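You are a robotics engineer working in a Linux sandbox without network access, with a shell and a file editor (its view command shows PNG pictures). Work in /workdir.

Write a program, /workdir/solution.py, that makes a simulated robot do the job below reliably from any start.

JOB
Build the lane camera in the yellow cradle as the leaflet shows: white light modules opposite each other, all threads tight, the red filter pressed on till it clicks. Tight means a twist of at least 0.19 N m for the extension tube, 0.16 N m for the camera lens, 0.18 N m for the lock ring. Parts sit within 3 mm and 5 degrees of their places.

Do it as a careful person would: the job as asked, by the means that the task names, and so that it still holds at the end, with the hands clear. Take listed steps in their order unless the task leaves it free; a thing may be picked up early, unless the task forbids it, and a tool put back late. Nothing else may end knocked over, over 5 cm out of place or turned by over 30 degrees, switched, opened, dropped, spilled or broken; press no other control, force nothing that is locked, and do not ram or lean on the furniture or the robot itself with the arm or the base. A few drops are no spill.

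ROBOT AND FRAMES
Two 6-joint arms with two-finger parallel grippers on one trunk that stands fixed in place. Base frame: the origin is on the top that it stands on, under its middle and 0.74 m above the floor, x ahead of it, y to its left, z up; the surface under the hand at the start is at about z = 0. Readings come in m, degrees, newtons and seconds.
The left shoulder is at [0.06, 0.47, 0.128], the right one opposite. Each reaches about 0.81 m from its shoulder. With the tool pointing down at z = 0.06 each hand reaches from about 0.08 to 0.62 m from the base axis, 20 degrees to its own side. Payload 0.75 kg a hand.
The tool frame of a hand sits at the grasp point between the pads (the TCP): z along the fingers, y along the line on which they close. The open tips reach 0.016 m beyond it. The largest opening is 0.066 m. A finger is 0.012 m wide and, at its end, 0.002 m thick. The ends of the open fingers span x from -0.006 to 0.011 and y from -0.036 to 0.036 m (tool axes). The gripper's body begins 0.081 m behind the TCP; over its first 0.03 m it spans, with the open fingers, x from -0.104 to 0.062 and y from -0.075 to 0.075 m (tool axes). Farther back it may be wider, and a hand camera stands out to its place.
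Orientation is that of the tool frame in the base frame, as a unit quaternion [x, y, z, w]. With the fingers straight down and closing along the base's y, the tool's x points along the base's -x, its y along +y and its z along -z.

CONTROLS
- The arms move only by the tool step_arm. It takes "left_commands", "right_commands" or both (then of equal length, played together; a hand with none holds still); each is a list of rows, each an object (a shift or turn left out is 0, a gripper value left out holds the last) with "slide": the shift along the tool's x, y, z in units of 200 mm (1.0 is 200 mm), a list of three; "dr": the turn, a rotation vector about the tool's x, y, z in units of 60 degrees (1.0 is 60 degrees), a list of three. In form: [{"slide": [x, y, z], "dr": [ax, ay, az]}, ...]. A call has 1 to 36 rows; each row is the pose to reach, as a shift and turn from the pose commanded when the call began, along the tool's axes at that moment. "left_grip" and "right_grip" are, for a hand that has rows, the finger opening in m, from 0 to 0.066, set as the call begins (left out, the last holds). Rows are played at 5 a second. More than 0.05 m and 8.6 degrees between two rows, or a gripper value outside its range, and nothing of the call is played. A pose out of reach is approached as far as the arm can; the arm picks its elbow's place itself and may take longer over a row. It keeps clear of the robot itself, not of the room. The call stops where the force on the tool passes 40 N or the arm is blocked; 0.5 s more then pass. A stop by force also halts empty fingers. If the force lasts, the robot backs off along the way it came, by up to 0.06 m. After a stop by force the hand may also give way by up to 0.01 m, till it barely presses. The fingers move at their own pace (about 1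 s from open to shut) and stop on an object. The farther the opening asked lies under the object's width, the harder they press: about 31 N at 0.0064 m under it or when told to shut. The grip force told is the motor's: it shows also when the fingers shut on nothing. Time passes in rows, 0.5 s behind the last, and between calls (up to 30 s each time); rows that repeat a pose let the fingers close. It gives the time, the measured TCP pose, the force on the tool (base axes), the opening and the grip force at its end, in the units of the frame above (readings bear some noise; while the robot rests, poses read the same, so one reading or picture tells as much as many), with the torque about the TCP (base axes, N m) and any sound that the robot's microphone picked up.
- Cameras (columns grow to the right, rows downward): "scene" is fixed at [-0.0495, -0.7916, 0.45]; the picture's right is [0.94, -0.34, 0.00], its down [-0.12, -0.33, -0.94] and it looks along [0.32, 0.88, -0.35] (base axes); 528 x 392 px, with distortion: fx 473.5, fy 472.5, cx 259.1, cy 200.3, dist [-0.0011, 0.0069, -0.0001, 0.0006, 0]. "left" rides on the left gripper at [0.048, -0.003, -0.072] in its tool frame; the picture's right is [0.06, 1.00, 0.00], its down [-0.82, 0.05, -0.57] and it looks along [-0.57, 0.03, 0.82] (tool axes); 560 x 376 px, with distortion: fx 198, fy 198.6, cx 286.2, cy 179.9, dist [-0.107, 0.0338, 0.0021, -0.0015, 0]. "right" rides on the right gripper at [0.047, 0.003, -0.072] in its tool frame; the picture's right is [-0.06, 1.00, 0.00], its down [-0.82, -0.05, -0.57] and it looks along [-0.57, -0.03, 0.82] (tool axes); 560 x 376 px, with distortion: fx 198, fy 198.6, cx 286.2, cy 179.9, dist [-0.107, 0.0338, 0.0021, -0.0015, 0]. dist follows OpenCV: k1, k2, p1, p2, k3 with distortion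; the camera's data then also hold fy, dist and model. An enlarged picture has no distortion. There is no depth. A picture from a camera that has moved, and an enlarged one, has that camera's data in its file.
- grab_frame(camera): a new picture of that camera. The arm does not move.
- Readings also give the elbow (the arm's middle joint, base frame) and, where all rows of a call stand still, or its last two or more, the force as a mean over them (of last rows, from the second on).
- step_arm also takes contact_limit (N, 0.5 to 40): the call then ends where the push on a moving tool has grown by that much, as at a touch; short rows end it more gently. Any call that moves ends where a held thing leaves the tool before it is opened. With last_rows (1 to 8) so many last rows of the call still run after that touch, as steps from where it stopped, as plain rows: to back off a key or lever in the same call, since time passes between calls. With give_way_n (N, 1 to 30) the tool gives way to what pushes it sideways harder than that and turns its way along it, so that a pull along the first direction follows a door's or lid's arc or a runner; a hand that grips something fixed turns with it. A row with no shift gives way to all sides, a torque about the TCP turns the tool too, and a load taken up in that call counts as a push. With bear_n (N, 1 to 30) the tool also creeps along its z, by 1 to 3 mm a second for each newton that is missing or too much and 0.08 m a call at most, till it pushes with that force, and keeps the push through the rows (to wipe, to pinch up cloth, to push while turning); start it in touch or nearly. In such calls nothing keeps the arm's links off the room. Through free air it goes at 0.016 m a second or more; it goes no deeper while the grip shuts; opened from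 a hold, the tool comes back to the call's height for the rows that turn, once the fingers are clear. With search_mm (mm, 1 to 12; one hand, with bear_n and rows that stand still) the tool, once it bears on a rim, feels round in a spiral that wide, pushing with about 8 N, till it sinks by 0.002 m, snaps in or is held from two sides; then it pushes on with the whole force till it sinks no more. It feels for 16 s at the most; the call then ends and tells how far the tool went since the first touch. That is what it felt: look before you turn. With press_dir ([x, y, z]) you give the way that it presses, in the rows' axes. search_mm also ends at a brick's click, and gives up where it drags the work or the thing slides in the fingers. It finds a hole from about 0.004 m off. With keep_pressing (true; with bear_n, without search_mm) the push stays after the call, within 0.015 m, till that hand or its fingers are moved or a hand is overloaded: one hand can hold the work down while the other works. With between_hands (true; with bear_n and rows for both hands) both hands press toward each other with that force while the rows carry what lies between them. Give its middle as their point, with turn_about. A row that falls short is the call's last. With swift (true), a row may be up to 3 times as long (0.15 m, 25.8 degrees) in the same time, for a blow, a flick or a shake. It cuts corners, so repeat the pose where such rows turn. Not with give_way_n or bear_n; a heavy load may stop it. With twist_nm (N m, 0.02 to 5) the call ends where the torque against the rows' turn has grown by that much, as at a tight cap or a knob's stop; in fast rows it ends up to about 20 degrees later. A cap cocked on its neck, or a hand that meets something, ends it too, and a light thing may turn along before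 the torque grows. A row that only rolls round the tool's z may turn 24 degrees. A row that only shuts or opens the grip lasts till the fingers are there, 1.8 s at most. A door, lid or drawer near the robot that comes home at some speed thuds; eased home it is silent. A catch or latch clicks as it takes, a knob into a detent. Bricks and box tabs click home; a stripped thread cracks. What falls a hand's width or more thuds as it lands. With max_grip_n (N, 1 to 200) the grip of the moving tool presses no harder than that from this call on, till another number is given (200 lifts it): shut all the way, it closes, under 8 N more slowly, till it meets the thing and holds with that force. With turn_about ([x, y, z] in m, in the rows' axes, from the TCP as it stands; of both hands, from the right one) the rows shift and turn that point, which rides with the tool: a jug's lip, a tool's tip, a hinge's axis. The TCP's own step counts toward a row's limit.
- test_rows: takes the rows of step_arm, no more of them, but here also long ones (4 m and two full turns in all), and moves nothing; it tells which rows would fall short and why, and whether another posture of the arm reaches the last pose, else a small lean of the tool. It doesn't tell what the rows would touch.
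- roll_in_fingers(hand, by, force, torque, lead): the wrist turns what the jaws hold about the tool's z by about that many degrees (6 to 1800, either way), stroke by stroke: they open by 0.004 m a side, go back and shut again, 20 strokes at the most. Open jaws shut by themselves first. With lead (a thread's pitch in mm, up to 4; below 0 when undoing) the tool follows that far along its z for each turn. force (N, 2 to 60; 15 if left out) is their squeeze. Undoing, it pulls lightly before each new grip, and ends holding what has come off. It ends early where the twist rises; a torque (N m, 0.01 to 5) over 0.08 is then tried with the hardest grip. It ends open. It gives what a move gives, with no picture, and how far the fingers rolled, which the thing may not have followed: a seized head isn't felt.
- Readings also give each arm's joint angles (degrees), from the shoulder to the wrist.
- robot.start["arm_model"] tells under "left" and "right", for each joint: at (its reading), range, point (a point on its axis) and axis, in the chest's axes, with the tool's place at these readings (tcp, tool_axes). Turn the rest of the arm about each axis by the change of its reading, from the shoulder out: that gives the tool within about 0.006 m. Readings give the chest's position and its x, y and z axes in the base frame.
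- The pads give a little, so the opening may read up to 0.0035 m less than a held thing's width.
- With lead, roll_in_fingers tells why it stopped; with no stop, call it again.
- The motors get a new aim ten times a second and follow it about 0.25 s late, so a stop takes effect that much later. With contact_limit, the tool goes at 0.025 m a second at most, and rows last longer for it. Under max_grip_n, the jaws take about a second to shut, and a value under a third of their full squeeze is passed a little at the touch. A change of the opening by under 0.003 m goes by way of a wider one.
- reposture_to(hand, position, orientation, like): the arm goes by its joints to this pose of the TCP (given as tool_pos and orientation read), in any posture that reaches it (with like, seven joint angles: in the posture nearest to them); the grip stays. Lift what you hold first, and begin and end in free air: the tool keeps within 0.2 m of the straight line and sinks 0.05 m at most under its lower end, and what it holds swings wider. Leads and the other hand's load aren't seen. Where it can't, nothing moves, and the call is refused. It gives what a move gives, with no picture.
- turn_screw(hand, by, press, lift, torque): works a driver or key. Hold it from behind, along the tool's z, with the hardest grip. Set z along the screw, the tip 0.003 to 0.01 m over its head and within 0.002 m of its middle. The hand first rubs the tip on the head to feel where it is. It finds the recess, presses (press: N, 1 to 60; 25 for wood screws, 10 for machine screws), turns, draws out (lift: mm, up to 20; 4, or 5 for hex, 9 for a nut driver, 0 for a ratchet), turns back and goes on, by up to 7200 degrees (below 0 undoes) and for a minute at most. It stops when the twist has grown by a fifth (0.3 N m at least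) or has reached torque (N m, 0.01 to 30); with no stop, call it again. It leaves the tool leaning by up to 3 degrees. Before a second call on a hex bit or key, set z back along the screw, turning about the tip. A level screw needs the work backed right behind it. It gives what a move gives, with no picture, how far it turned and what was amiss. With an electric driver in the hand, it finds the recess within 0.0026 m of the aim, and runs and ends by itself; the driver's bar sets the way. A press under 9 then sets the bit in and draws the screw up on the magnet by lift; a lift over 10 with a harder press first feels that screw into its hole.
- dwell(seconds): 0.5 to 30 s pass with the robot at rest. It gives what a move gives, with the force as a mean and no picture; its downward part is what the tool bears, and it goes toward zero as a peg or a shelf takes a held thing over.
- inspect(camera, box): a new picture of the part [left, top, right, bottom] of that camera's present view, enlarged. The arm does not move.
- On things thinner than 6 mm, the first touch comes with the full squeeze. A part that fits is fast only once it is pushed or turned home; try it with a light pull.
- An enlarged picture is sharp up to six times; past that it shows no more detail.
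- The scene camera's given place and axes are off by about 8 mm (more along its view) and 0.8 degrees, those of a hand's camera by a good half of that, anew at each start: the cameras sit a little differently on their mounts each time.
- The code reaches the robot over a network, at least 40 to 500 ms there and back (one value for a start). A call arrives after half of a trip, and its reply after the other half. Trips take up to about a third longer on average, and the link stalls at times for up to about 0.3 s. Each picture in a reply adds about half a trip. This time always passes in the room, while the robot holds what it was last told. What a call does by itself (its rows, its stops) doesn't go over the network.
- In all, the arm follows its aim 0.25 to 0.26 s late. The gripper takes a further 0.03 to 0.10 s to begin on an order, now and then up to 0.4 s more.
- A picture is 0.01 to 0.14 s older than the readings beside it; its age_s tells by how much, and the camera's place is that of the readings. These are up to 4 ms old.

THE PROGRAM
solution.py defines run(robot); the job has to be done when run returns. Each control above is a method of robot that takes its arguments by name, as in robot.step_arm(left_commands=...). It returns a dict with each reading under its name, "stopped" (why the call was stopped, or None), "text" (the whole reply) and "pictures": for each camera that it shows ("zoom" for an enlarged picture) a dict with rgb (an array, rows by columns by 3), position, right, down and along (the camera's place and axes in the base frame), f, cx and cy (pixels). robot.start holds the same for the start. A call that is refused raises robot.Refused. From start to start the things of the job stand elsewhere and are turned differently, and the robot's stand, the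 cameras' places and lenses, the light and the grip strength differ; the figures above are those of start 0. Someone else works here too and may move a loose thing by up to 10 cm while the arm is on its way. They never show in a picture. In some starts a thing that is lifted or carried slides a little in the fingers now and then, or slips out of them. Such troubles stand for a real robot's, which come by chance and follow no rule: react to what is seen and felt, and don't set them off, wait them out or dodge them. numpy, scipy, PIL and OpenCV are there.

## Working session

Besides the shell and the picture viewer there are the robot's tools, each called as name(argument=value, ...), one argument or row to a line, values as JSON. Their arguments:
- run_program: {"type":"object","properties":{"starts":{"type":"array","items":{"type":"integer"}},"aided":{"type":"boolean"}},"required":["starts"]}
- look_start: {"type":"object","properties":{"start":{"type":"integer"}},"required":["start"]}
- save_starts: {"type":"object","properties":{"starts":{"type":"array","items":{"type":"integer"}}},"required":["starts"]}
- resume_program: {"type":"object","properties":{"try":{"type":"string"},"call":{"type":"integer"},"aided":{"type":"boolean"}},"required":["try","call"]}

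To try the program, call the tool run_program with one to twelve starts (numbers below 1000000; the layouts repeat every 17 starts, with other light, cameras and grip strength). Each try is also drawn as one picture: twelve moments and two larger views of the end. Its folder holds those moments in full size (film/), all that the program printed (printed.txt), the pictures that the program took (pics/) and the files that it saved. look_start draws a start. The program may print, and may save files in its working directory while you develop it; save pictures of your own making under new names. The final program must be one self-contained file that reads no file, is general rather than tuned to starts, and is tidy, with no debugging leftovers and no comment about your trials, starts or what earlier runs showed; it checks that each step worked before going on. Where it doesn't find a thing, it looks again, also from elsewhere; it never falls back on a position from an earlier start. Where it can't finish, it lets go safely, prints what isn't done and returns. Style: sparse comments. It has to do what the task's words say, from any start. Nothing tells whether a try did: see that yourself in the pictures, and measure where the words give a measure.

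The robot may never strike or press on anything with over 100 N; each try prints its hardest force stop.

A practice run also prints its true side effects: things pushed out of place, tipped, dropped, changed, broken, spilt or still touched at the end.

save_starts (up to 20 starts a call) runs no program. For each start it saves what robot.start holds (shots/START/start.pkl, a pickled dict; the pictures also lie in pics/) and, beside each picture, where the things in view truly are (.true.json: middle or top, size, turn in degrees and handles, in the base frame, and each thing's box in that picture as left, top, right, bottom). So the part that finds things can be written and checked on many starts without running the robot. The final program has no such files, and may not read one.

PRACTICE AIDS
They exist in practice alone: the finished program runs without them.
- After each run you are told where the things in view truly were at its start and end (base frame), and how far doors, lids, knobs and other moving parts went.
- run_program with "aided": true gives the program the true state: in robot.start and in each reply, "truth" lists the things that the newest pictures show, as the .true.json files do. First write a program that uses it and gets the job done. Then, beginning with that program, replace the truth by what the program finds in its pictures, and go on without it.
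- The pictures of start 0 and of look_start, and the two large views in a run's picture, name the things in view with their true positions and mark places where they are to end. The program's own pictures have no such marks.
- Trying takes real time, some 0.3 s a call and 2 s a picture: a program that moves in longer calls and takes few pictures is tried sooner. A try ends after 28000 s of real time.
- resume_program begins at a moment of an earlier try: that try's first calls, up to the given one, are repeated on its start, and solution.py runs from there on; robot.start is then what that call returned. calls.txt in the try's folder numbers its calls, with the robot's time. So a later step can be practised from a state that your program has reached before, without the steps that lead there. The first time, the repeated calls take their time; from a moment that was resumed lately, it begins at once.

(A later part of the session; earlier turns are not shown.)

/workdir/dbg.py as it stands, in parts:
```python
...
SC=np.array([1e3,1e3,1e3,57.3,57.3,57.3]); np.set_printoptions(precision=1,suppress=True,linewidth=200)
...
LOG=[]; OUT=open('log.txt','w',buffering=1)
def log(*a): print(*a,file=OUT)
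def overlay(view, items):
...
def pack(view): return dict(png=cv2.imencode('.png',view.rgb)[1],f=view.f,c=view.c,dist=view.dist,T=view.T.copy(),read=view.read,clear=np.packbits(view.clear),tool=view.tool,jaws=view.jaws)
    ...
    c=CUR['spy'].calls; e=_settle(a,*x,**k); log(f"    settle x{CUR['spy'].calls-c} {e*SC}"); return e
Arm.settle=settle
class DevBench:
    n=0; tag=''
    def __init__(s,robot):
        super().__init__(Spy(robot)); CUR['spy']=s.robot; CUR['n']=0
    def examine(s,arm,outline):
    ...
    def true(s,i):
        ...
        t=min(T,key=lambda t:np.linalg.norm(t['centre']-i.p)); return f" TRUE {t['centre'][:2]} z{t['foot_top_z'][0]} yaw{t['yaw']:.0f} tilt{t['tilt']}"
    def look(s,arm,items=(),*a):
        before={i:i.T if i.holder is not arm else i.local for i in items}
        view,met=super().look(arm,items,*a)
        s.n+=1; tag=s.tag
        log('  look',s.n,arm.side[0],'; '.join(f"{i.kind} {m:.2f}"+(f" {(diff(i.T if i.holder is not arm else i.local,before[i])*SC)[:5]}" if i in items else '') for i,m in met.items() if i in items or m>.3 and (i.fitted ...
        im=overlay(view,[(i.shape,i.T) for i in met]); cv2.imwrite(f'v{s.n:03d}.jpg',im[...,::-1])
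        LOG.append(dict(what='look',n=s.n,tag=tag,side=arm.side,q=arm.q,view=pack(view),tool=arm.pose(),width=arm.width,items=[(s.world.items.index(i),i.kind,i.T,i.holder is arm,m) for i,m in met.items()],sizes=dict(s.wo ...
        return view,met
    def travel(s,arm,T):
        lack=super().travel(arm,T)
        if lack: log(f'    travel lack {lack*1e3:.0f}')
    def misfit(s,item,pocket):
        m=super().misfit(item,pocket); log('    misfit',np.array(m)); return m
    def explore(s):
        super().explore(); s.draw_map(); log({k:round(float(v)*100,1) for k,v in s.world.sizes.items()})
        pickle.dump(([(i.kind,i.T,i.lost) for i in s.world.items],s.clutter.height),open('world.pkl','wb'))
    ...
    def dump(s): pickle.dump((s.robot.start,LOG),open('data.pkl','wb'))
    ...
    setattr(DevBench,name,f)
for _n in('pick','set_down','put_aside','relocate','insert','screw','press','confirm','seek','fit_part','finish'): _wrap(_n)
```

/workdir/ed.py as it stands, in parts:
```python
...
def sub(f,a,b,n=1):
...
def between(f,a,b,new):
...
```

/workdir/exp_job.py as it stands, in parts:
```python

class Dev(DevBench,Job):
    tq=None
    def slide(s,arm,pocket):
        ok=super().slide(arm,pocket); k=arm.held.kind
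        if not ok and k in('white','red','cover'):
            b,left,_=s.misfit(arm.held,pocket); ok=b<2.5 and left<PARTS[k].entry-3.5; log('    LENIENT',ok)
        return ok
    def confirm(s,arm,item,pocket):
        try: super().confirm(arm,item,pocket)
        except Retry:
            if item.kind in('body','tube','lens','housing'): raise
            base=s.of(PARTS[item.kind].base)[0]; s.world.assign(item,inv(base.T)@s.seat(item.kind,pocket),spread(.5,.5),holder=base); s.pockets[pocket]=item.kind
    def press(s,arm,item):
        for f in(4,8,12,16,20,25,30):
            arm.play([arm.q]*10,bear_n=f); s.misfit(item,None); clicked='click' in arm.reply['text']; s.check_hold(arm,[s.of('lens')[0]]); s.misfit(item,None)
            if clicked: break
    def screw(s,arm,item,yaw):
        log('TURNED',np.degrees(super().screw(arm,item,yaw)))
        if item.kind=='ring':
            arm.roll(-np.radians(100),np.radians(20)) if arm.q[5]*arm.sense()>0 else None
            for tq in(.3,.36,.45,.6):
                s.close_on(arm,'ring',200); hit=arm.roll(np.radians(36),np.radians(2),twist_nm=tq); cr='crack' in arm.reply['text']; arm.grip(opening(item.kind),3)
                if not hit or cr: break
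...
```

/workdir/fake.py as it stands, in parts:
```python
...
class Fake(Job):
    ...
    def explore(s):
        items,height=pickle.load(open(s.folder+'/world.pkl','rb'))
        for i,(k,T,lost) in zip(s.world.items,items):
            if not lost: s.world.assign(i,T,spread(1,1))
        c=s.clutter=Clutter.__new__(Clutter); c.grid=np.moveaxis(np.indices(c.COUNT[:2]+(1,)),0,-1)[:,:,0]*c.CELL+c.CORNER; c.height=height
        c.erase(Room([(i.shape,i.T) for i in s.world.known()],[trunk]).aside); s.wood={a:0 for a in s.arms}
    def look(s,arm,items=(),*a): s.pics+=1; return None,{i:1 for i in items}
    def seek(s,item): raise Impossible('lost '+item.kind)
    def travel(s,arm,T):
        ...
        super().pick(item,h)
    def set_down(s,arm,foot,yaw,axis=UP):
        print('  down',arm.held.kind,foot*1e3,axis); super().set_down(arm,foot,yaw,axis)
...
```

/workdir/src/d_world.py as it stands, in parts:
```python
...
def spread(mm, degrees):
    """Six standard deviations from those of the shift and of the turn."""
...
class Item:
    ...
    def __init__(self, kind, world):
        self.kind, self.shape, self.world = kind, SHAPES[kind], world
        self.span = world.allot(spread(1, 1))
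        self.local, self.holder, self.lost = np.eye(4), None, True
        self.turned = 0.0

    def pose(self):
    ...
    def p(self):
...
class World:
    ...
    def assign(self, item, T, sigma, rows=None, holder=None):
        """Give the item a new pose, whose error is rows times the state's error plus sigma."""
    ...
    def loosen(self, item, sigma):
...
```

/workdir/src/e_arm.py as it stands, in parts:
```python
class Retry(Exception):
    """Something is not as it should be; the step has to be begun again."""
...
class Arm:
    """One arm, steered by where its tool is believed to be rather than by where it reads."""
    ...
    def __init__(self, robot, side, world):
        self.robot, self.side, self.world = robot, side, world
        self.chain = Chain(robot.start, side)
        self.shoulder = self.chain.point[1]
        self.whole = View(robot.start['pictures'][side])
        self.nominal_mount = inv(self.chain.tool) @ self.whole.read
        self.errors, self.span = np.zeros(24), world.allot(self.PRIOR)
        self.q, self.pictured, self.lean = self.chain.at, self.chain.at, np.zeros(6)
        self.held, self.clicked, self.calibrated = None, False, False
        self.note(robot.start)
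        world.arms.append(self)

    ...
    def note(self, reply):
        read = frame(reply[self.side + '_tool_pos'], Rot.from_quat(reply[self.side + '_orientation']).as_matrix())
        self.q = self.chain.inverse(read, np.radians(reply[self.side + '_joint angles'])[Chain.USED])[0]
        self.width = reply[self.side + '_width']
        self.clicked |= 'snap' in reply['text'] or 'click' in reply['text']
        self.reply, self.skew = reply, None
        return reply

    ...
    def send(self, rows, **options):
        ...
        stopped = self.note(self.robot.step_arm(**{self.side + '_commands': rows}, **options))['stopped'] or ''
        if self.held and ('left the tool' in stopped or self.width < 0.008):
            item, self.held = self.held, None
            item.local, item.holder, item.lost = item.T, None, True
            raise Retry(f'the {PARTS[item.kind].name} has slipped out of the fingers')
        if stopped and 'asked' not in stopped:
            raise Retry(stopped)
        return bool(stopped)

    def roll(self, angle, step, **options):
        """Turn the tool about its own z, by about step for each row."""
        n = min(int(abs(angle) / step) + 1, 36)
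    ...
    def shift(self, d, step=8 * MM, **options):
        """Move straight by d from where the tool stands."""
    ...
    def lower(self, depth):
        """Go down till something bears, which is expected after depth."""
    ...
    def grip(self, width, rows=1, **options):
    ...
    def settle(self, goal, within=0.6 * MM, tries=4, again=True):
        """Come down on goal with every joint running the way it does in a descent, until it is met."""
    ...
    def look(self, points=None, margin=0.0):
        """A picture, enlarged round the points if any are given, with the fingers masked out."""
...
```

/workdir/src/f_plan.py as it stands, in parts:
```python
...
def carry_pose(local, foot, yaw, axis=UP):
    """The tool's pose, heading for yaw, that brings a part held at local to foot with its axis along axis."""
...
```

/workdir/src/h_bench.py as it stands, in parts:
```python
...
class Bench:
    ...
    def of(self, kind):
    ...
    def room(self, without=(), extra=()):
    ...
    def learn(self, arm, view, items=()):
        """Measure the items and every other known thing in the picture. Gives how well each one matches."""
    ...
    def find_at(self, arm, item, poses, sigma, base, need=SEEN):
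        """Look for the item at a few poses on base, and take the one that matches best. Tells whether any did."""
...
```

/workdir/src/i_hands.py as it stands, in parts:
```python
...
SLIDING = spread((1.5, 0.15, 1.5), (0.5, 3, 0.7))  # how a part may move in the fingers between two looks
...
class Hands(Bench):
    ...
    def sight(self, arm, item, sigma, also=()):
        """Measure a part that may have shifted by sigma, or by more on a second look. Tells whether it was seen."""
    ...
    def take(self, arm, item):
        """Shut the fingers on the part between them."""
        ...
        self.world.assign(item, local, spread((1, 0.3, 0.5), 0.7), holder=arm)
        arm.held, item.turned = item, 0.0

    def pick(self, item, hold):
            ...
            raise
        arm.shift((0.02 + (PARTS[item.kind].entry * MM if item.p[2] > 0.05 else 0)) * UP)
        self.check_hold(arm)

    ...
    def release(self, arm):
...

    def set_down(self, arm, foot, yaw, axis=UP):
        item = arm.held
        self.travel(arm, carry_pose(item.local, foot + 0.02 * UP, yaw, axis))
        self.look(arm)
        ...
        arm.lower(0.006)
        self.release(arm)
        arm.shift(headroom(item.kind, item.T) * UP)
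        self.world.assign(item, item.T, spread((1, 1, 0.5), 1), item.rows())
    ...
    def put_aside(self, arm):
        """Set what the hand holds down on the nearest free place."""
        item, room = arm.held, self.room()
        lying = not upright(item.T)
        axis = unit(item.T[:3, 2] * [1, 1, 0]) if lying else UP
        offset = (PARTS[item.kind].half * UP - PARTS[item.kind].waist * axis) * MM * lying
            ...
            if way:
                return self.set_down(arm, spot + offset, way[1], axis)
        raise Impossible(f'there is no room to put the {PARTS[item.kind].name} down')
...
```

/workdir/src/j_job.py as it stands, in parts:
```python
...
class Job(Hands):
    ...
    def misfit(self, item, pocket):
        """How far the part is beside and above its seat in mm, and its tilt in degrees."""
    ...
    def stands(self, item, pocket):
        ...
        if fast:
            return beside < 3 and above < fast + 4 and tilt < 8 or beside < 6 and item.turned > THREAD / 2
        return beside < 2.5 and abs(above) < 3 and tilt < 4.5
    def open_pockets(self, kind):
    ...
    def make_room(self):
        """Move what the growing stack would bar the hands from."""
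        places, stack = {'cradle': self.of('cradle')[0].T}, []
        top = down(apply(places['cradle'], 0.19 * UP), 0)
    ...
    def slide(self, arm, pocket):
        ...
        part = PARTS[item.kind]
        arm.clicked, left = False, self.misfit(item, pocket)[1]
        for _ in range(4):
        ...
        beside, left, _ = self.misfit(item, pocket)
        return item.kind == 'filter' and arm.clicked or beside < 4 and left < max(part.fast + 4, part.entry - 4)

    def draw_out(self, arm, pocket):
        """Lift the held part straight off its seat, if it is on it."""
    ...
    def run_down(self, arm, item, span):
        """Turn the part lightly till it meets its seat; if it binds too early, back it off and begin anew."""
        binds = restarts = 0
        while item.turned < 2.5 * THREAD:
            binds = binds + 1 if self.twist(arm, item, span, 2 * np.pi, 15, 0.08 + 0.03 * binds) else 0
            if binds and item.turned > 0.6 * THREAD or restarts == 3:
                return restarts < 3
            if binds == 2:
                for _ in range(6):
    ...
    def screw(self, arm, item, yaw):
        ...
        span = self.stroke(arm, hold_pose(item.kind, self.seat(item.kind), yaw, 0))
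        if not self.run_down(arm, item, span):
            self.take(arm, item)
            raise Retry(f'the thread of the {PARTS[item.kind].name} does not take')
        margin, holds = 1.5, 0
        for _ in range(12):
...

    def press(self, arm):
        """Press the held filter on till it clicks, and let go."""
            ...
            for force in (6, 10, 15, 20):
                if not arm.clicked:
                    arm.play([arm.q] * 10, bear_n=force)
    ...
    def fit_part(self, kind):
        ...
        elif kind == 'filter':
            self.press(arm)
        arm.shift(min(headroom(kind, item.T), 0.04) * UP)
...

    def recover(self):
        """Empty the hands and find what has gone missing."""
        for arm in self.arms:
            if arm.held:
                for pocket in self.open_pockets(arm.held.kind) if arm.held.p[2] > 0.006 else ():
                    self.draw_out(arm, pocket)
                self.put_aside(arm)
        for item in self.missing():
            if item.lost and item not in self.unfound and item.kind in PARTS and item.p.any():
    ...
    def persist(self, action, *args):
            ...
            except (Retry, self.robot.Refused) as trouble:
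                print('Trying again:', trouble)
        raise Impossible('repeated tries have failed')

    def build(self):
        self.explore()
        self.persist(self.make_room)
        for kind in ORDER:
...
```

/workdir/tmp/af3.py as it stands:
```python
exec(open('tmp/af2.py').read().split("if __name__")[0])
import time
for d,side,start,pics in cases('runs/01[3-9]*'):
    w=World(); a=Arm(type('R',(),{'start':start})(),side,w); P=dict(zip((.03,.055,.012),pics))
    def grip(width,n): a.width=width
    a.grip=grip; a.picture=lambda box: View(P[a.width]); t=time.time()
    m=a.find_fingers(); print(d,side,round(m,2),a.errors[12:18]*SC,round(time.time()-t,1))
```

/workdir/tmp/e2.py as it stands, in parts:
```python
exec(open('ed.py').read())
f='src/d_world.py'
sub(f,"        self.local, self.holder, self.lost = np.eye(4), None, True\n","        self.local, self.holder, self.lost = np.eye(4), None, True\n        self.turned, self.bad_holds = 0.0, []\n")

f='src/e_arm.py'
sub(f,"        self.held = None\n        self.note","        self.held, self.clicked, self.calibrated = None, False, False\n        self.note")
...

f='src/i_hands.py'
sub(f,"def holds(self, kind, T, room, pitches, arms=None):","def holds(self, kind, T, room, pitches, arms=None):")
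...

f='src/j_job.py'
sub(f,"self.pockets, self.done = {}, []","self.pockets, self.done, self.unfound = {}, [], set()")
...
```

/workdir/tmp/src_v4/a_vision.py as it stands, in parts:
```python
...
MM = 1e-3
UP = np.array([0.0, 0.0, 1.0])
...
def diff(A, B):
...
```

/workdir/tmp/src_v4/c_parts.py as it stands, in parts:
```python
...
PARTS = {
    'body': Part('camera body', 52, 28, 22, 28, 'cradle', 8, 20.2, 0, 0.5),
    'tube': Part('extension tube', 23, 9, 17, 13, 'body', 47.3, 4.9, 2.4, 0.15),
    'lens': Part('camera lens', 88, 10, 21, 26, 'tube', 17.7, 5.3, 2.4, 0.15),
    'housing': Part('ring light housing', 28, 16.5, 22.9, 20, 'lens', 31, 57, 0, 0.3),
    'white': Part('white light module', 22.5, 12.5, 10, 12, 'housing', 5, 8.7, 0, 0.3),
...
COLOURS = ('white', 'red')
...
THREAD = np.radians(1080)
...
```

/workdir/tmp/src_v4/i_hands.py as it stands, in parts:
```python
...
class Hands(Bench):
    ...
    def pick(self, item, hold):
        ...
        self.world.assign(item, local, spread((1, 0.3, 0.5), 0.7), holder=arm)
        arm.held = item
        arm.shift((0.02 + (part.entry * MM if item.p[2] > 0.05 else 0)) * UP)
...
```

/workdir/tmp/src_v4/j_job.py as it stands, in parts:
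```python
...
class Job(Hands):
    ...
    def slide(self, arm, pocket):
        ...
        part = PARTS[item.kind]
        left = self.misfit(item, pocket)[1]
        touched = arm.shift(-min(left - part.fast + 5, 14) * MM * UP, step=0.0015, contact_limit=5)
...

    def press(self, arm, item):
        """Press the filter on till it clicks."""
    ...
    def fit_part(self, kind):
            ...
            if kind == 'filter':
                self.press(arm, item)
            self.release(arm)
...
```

```bash
cd /workdir; cat > tmp/e3.py <<'E'
exec(open('ed.py').read())
sub('src/d_world.py',"self.turned = 0.0","self.turned, self.clicked = 0.0, False")
f='src/e_arm.py'
sub(f,"self.held, self.clicked, self.calibrated = None, False, False","self.held, self.calibrated = None, False")
sub(f,"        self.clicked |= 'snap' in reply['text'] or 'click' in reply['text']\n","""        if self.held and self.held.kind == 'filter' and any(sound in reply['text'] for sound in ('snap', 'click')):
            self.held.clicked = True
""")
sub(f,"""            item, self.held = self.held, None
            item.local, item.holder, item.lost = item.T, None, True
            raise Retry(f'the {PARTS[item.kind].name} has slipped out of the fingers')
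""","""            item, self.held = self.held, None
            self.grip(0.0, 4)
            if self.width > 0.012:
                self.held = item
                self.world.loosen(item, spread((3, 0.5, 6), (1, 8, 1)))
            else:
                item.local, item.holder, item.lost = item.T, None, True
            raise Retry(f'the {PARTS[item.kind].name} has slipped in the fingers')
""")
f='src/i_hands.py'
sub(f,"arm.held, item.turned = item, 0.0","arm.held = item")
sub(f,"""            raise
        arm.shift(""","""            raise
        item.turned, item.clicked = 0.0, False
        arm.shift(""")
between(f,"        self.travel(arm, carry_pose(item.local, foot + 0.02","        self.release(arm)\n        arm.shift(headroom","""        height = 0.02 if sure else 0.05
        self.travel(arm, carry_pose(item.local, foot + height * UP, yaw, axis))
        self.look(arm)
        if self.sight(arm, item, SLIDING):
            height = 0.006
            arm.settle(carry_pose(item.local, foot + height * UP, yaw, axis), 2 * MM, 2)
        arm.lower(height)
""")
sub(f,"def set_down(self, arm, foot, yaw, axis=UP):","def set_down(self, arm, foot, yaw, axis=UP, sure=True):")
sub(f,"""        item, room = arm.held, self.room()
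        lying""","""        item, room = arm.held, self.room()
        sure = self.sight(arm, item, SLIDING)
        lying""")
sub(f,"spot + offset, way[1], axis)","spot + offset, way[1], axis, sure)")
f='src/j_job.py'
sub(f,"beside < 3 and above < fast + 4 and tilt < 8 or beside < 6 and item.turned > THREAD / 2","beside < 6 if item.clicked or item.turned > THREAD / 2 else beside < 3 and above < fast + 4 and tilt < 8")
sub(f,"arm.clicked, left = False, self.misfit","left = self.misfit")
sub(f,"return item.kind == 'filter' and arm.clicked or beside < 4 and left < max(","return item.clicked or beside < 4 and -5 < left < max(")
sub(f,"        while item.turned < 2.5 * THREAD:\n","        for _ in range(60):\n")
between(f,"            if binds and item.turned > 0.6","            if binds == 2:","""            if binds and item.turned > 0.6 * THREAD:
                return True
            if item.turned > 2.5 * THREAD or binds == restarts == 2:
                break
""")
sub(f,"""        if not self.run_down(arm, item, span):
            self.take(arm, item)
""","""        if not self.run_down(arm, item, span):
            if item.turned > 2.5 * THREAD:
                self.take(arm, item)
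""")
sub(f,"def press(self, arm):","def press(self, arm, item):")
sub(f,"if not arm.clicked:","if not item.clicked:",0)
sub(f,"self.press(arm)","self.press(arm, item)")
sub(f,"""            if arm.held:
                for pocket in self.open_pockets(arm.held.kind) if arm.held.p[2] > 0.006 else ():
                    self.draw_out(arm, pocket)
                self.put_aside(arm)
        for item""","""            self.empty(arm)
        for item""")
sub(f,"    def recover(","""    def empty(self, arm):
        if arm.held and arm.held.clicked:
            self.release(arm)
        elif arm.held:
            for pocket in self.open_pockets(arm.held.kind):
                self.draw_out(arm, pocket)
            self.put_aside(arm)

    def recover(""")
sub(f,"""                    if arm.held:
                        self.put_aside(arm)
""","""                    self.empty(arm)
""")
sub(f,"""                print('Trying again:', trouble)
""","""                print('Trying again:', trouble)
            except Impossible:
                if not self.bad_holds:
                    raise
                self.bad_holds.clear()
""")
sub(f,"""        places, stack = {""","""        if self.of('cradle')[0].lost:
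            self.unfound.clear()
            raise Retry('the cradle is not to be seen')
        places, stack = {""")

f='dbg.py'
between(f,"    def look(s,arm","    def travel(","""    def learn(s,arm,view,items=()):
        before={i:i.T if i.holder is not arm else i.local for i in items}
        met=super().learn(arm,view,items)
        s.n+=1; tag=s.tag
        log('  look',s.n,arm.side[0],'; '.join(f"{i.kind} {m:.2f}"+(f" {(diff(i.T if i.holder is not arm else i.local,before[i])*SC)[:5]}" if i in items else '') for i,m in met.items() if i in items or m>.3 and (i.fitted and i.kind not in COLOURS or i.holder is arm or i.kind=='cradle')),s.true(items[0]) if items else '')
        im=overlay(view,[(i.shape,i.T) for i in met]); cv2.imwrite(f'v{s.n:03d}.jpg',im[...,::-1])
        LOG.append(dict(what='look',n=s.n,tag=tag,side=arm.side,q=arm.q,view=pack(view),tool=arm.pose(),width=arm.width,items=[(s.world.items.index(i),i.kind,i.T,i.holder is arm,m) for i,m in met.items()],sizes=dict(s.world.sizes),truth=s.robot.latest))
        return met
""")
sub(f,"m=super().misfit(item,pocket); log('    misfit',np.array(m)); return m","m=super().misfit(item,pocket)\n        if m[0]<20: log('    misfit',np.array(m))\n        return m")
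sub(f,"'insert','screw','press','confirm','seek',","'insert','screw','press','check_seat','seek','seek_on_stack','lay_ready',")
sub(f,"Arm.settle=settle\n","""Arm.settle=settle
_ff=Arm.find_fingers
def ff(a,need): _ff(a,need); log('  fingers',a.side,a.calibrated,a.errors[12:18]*SC)
Arm.find_fingers=ff
""")
open('exp_job.py','w').write('''
class Dev(DevBench,Job):
    def screw(s,arm,item,yaw):
        super().screw(arm,item,yaw); log('TURNED',round(np.degrees(item.turned)))
HARD=2600
TIME_LIMIT=2200
Job=Dev
_run=run
def run(robot):
    try: _run(robot)
    finally: pickle.dump((robot.start,LOG),open('data.pkl','wb')); print('cpu',round(time.process_time()))
''')
f='fake.py'
sub(f,"    def seek(s","    def find_at(s,arm,item,poses,sigma,base,need=0): s.pics+=1; s.world.assign(item,poses[0],sigma); return True\n    def seek(s")
sub(f,"def set_down(s,arm,foot,yaw,axis=UP):","def set_down(s,arm,foot,yaw,axis=UP,sure=True):")
sub(f,"s.wood={a:0 for a in s.arms}","s.wood={a:0 for a in s.arms}")
E
python3 tmp/e3.py; python3 mk.py exp_job.py; (timeout 550 python3 fake.py runs/016_start{2,4,14} runs/018_start10 > tmp/o1 2>&1 & timeout 550 python3 fake.py runs/016_start{16,6} runs/017_start8 runs/015_start0 > tmp/o2 2>&1; wait); cat tmp/o1 tmp/o2 | cut -c1-200
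```

```text
===== runs/016_start2
 pick white [ 573. -167.   -0.] right 0.2 [30. 15.]
  down white [160. -30.   0.] [0. 0. 1.]
  down white [160. -30.   0.] [0. 0. 1.]
  down red [160. -45.   0.] [0. 0. 1.]
  down red [160. -45.   0.] [0. 0. 1.]
  down red [160. -45.   0.] [0. 0. 1.]
 pick red [ 56. -70.   0.] right 1.3 [90. 15.]
  down red [160. -45.   0.] [0. 0. 1.]
 pick cover [397. -15.  -1.] left 3.3 [180.   0.]
   gap 6 lack 0 left [394. -15.  42.] None [28. 30. 30. 28. 29. 30. 32. 35. 38. 31. 26. 21. 15. 10.  6.] [394. -15.  42.]
   gap 6 lack 9 left [307.  77. 207.] cover [ 9. 18.  6.  7. 21. 19. 18. 18. 18. 20. 21. 22. 24. 25. 26. 25. 24. 24. 25. 25. 25. 25. 25. 25.] [383.   1. 118.]
 pick filter [153. 330.   0.] left 1.6 [345.   0.]
   gap 4 lack 0 left [156. 329.  75.] None [11. 18. 25. 34. 45. 71. 94. 88. 69. 42. 18. 17.  6.  4.] [156. 329.  75.]
   gap 4 lack 0 left [307.  77. 209.] filter [ 6.  4. 32. 50. 59. 72. 76. 54. 32. 37. 29. 30. 31. 31.] [156. 329.  94.]
cpu 44 calls 336 clock 767 pics 175
===== runs/016_start4
 pick white [423. 140.   0.] left 0.2 [315.  15.]
  down white [370. 240.   0.] [0. 0. 1.]
  down white [460. 420.   0.] [0. 0. 1.]
  down red [160. -45.   0.] [0. 0. 1.]
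 pick red [431. -63.   0.] right 0.5 [45. 30.]
  down red [160. -30.   0.] [0. 0. 1.]
  down red [160. -45.   0.] [0. 0. 1.]
  down cover [160. -45.   0.] [0. 0. 1.]
 pick filter [568. 369.  -0.] left 1.3 [ 60. -30.]
  down filter [490. 435.   0.] [0. 0. 1.]
cpu 48 calls 345 clock 780 pics 182
===== runs/016_start14
  down white [ 100. -105.    0.] [0. 0. 1.]
  down lens [ 87. 143.  21.] [ 1. -1.  0.]
 pick lens [ 87. 143.  21.] left 1.1 [-60. -40.]
  down lens [145. -15.   0.] [0. 0. 1.]
 pick red [416.  78.   1.] left 1.8 [180.   0.]
 pick red [ 323. -420.    0.] right 1.4 [ 45. -30.]
  down red [ 130. -120.    0.] [0. 0. 1.]
 pick ring [274.  91.  -0.] left 1.2 [ 60. -15.]
  down ring [ 130. -120.    0.] [0. 0. 1.]
 pick filter [590. 191.  -0.] left 0.6 [330.  30.]
  down filter [ 130. -120.    0.] [0. 0. 1.]
cpu 57 calls 335 clock 771 pics 175
===== runs/018_start10
  down filter [145. -45.   0.] [0. 0. 1.]
 pick tube [394. -18.  -0.] right 0.3 [30. 15.]
  down tube [100.  75.   0.] [0. 0. 1.]
 pick lens [124. 341.  -0.] left 0.5 [300. -30.]
  down lens [490. 420.   0.] [0. 0. 1.]
  down white [100. 105.   0.] [0. 0. 1.]
 pick white [ 344. -317.    0.] right 0.9 [ 45. -30.]
  down white [100. 120.   0.] [0. 0. 1.]
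 pick red [251. -22.   1.] left 1.9 [285.   0.]
  down red [100. 105.   0.] [0. 0. 1.]
 pick red [446. -30.   0.] right 0.3 [45. 15.]
  down red [100. 120.   0.] [0. 0. 1.]
 pick ring [188.  61.  -0.] left 1.7 [225.   0.]
   gap 4 lack 0 left [188.  61.  70.] None [34. 32. 31. 31. 32. 35. 39. 44. 36. 45. 55. 65. 51. 37. 31. 17.  4.] [188.  61.  70.]
   gap 3 lack 2 left [309.  81. 205.] ring [ 3. 13. 25. 28. 40. 35. 35. 40. 48. 56. 68. 49. 39. 35. 27. 26. 25. 25.] [189.  58.  63.]
cpu 47 calls 347 clock 801 pics 182
===== runs/016_start16
 pick ring [421.  28.  -0.] left 0.4 [315.  15.]
  down ring [355. 210.   0.] [0. 0. 1.]
 pick lens [414. 315.  19.] left 0.6 [ 8. 20.]
  down lens [132. 128.  21.] [ 1. -1.  0.]
 pick lens [132. 128.  21.] left 0.9 [-60. -40.]
  down lens [145. 105.   0.] [0. 0. 1.]
  down housing [145.  90.   0.] [0. 0. 1.]
 pick white [ 423. -371.    0.] right 0.2 [ 15. -15.]
  down white [130. 120.   0.] [0. 0. 1.]
 pick red [ 271. -364.    0.] right 0.8 [ 60. -30.]
  down red [130. 120.   0.] [0. 0. 1.]
 pick red [ 506. -214.    0.] right 0.2 [30. 15.]
  down red [130. 120.   0.] [0. 0. 1.]
  down cover [130. 105.   0.] [0. 0. 1.]
cpu 50 calls 358 clock 815 pics 189
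===== runs/016_start6
  down filter [160. -15.   0.] [0. 0. 1.]
 pick red [ 190. -125.    0.] right 0.2 [ 90. -15.]
  down red [160. 120.   0.] [0. 0. 1.]
 pick red [270. 379.   0.] left 1.2 [330.  15.]
  down red [160. 120.   0.] [0. 0. 1.]
 pick red [455.  23.   0.] left 1.0 [315.  30.]
  down red [160. 120.   0.] [0. 0. 1.]
 pick ring [303. 174.  -0.] left 0.7 [315. -15.]
  down ring [160. 120.   0.] [0. 0. 1.]
cpu 38 calls 315 clock 694 pics 168
===== runs/017_start8
  down white [130.  90.   0.] [0. 0. 1.]
 pick red [ 376. -298.    0.] right 0.2 [ 30. -15.]
  down red [145. -45.   0.] [0. 0. 1.]
 pick red [233.  15.   1.] right 0.5 [75. 30.]
  down red [160. -45.   0.] [0. 0. 1.]
  down red [160. -45.   0.] [0. 0. 1.]
  down cover [160. -45.   0.] [0. 0. 1.]
cpu 48 calls 323 clock 749 pics 168
===== runs/015_start0
  down white [130. 105.   0.] [0. 0. 1.]
 pick red [ 490. -253.    0.] right 0.4 [15. 15.]
  down red [130. 120.   0.] [0. 0. 1.]
 pick red [ 450. -300.   13.] right 1.4 [ 19. -40.]
  down red [130. 120.   0.] [0. 0. 1.]
   gap 4 lack 16 right [133. 115.  40.] red [ 10.   4.   4.  10.  21.  29.  36.  18.  17.  15.  15.  18.  22.  24.  33.  43.  53.  65.  78.  72.  60.  52.  47.  47.  50.  56.  65.  76.  81.  83.  88. 
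  44.  38.  28.  25.  19.  13.] [ 495. -281.   89.]
  down cover [130. 105.   0.] [0. 0. 1.]
cpu 38 calls 310 clock 715 pics 161
```

```bash
cd /workdir; sed -i 's/m=a.find_fingers(); print(d,side,round(m,2)/a.find_fingers(.75); print(d,side,a.calibrated/' tmp/af3.py; timeout 300 python3 tmp/af3.py | tail -40
```

```text
runs/013_start5 left True [ 7.    4.42 -4.19  0.31 -0.   -0.34] 0.8
runs/013_start7 left True [-1.    1.85  1.19 -0.08  0.08  0.23] 0.8
runs/013_start8 left True [ 3.7  -1.19  2.43 -0.11  0.11  0.01] 0.8
runs/016_start14 right True [-2.29 -1.73 -1.69  0.17 -0.07  0.11] 0.9
runs/016_start16 right True [-2.73 -0.84 -2.36 -0.31  0.09 -0.27] 0.8
runs/016_start2 left True [ 1.57  0.03 -0.03 -0.17  0.06  0.14] 0.9
runs/016_start2 right True [-4.28 -2.49  0.76  0.26  0.36 -0.14] 0.8
runs/016_start3 right True [-3.42 -4.46 -0.77  0.27  0.03 -0.26] 0.9
runs/016_start4 right True [-2.15  5.5   3.78 -0.31  0.19  0.13] 0.9
runs/016_start6 right True [ 0.31  0.51 -1.44 -0.12 -0.18  0.01] 0.9
runs/017_start8 right True [-5.7   3.06  2.15 -0.45  0.1   0.26] 0.9
runs/018_start1 left True [ 0.79 -3.95  1.04 -0.29  0.12  0.2 ] 0.8
runs/018_start1 right True [ 1.58  2.92 -7.07 -0.07  0.24 -0.03] 0.9
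runs/018_start10 left True [ 5.71 -0.57 -1.   -0.12  0.22  0.16] 0.8
runs/018_start10 right True [ 5.44 -1.94 -1.02  0.03  0.3   0.23] 0.9
runs/018_start16 right True [-2.72 -0.84 -2.34 -0.31  0.08 -0.26] 0.9
runs/018_start5 right True [-3.57 -2.57  5.77  0.06 -0.05 -0.03] 0.9
runs/018_start8 right True [-5.71  3.04  2.18 -0.48  0.1   0.27] 0.9
runs/018_start9 left True [-4.67 -1.11 10.35 -0.08  0.18  0.08] 0.9
runs/018_start9 right True [-5.05 -4.67  3.43  0.33  0.27 -0.18] 0.9
```

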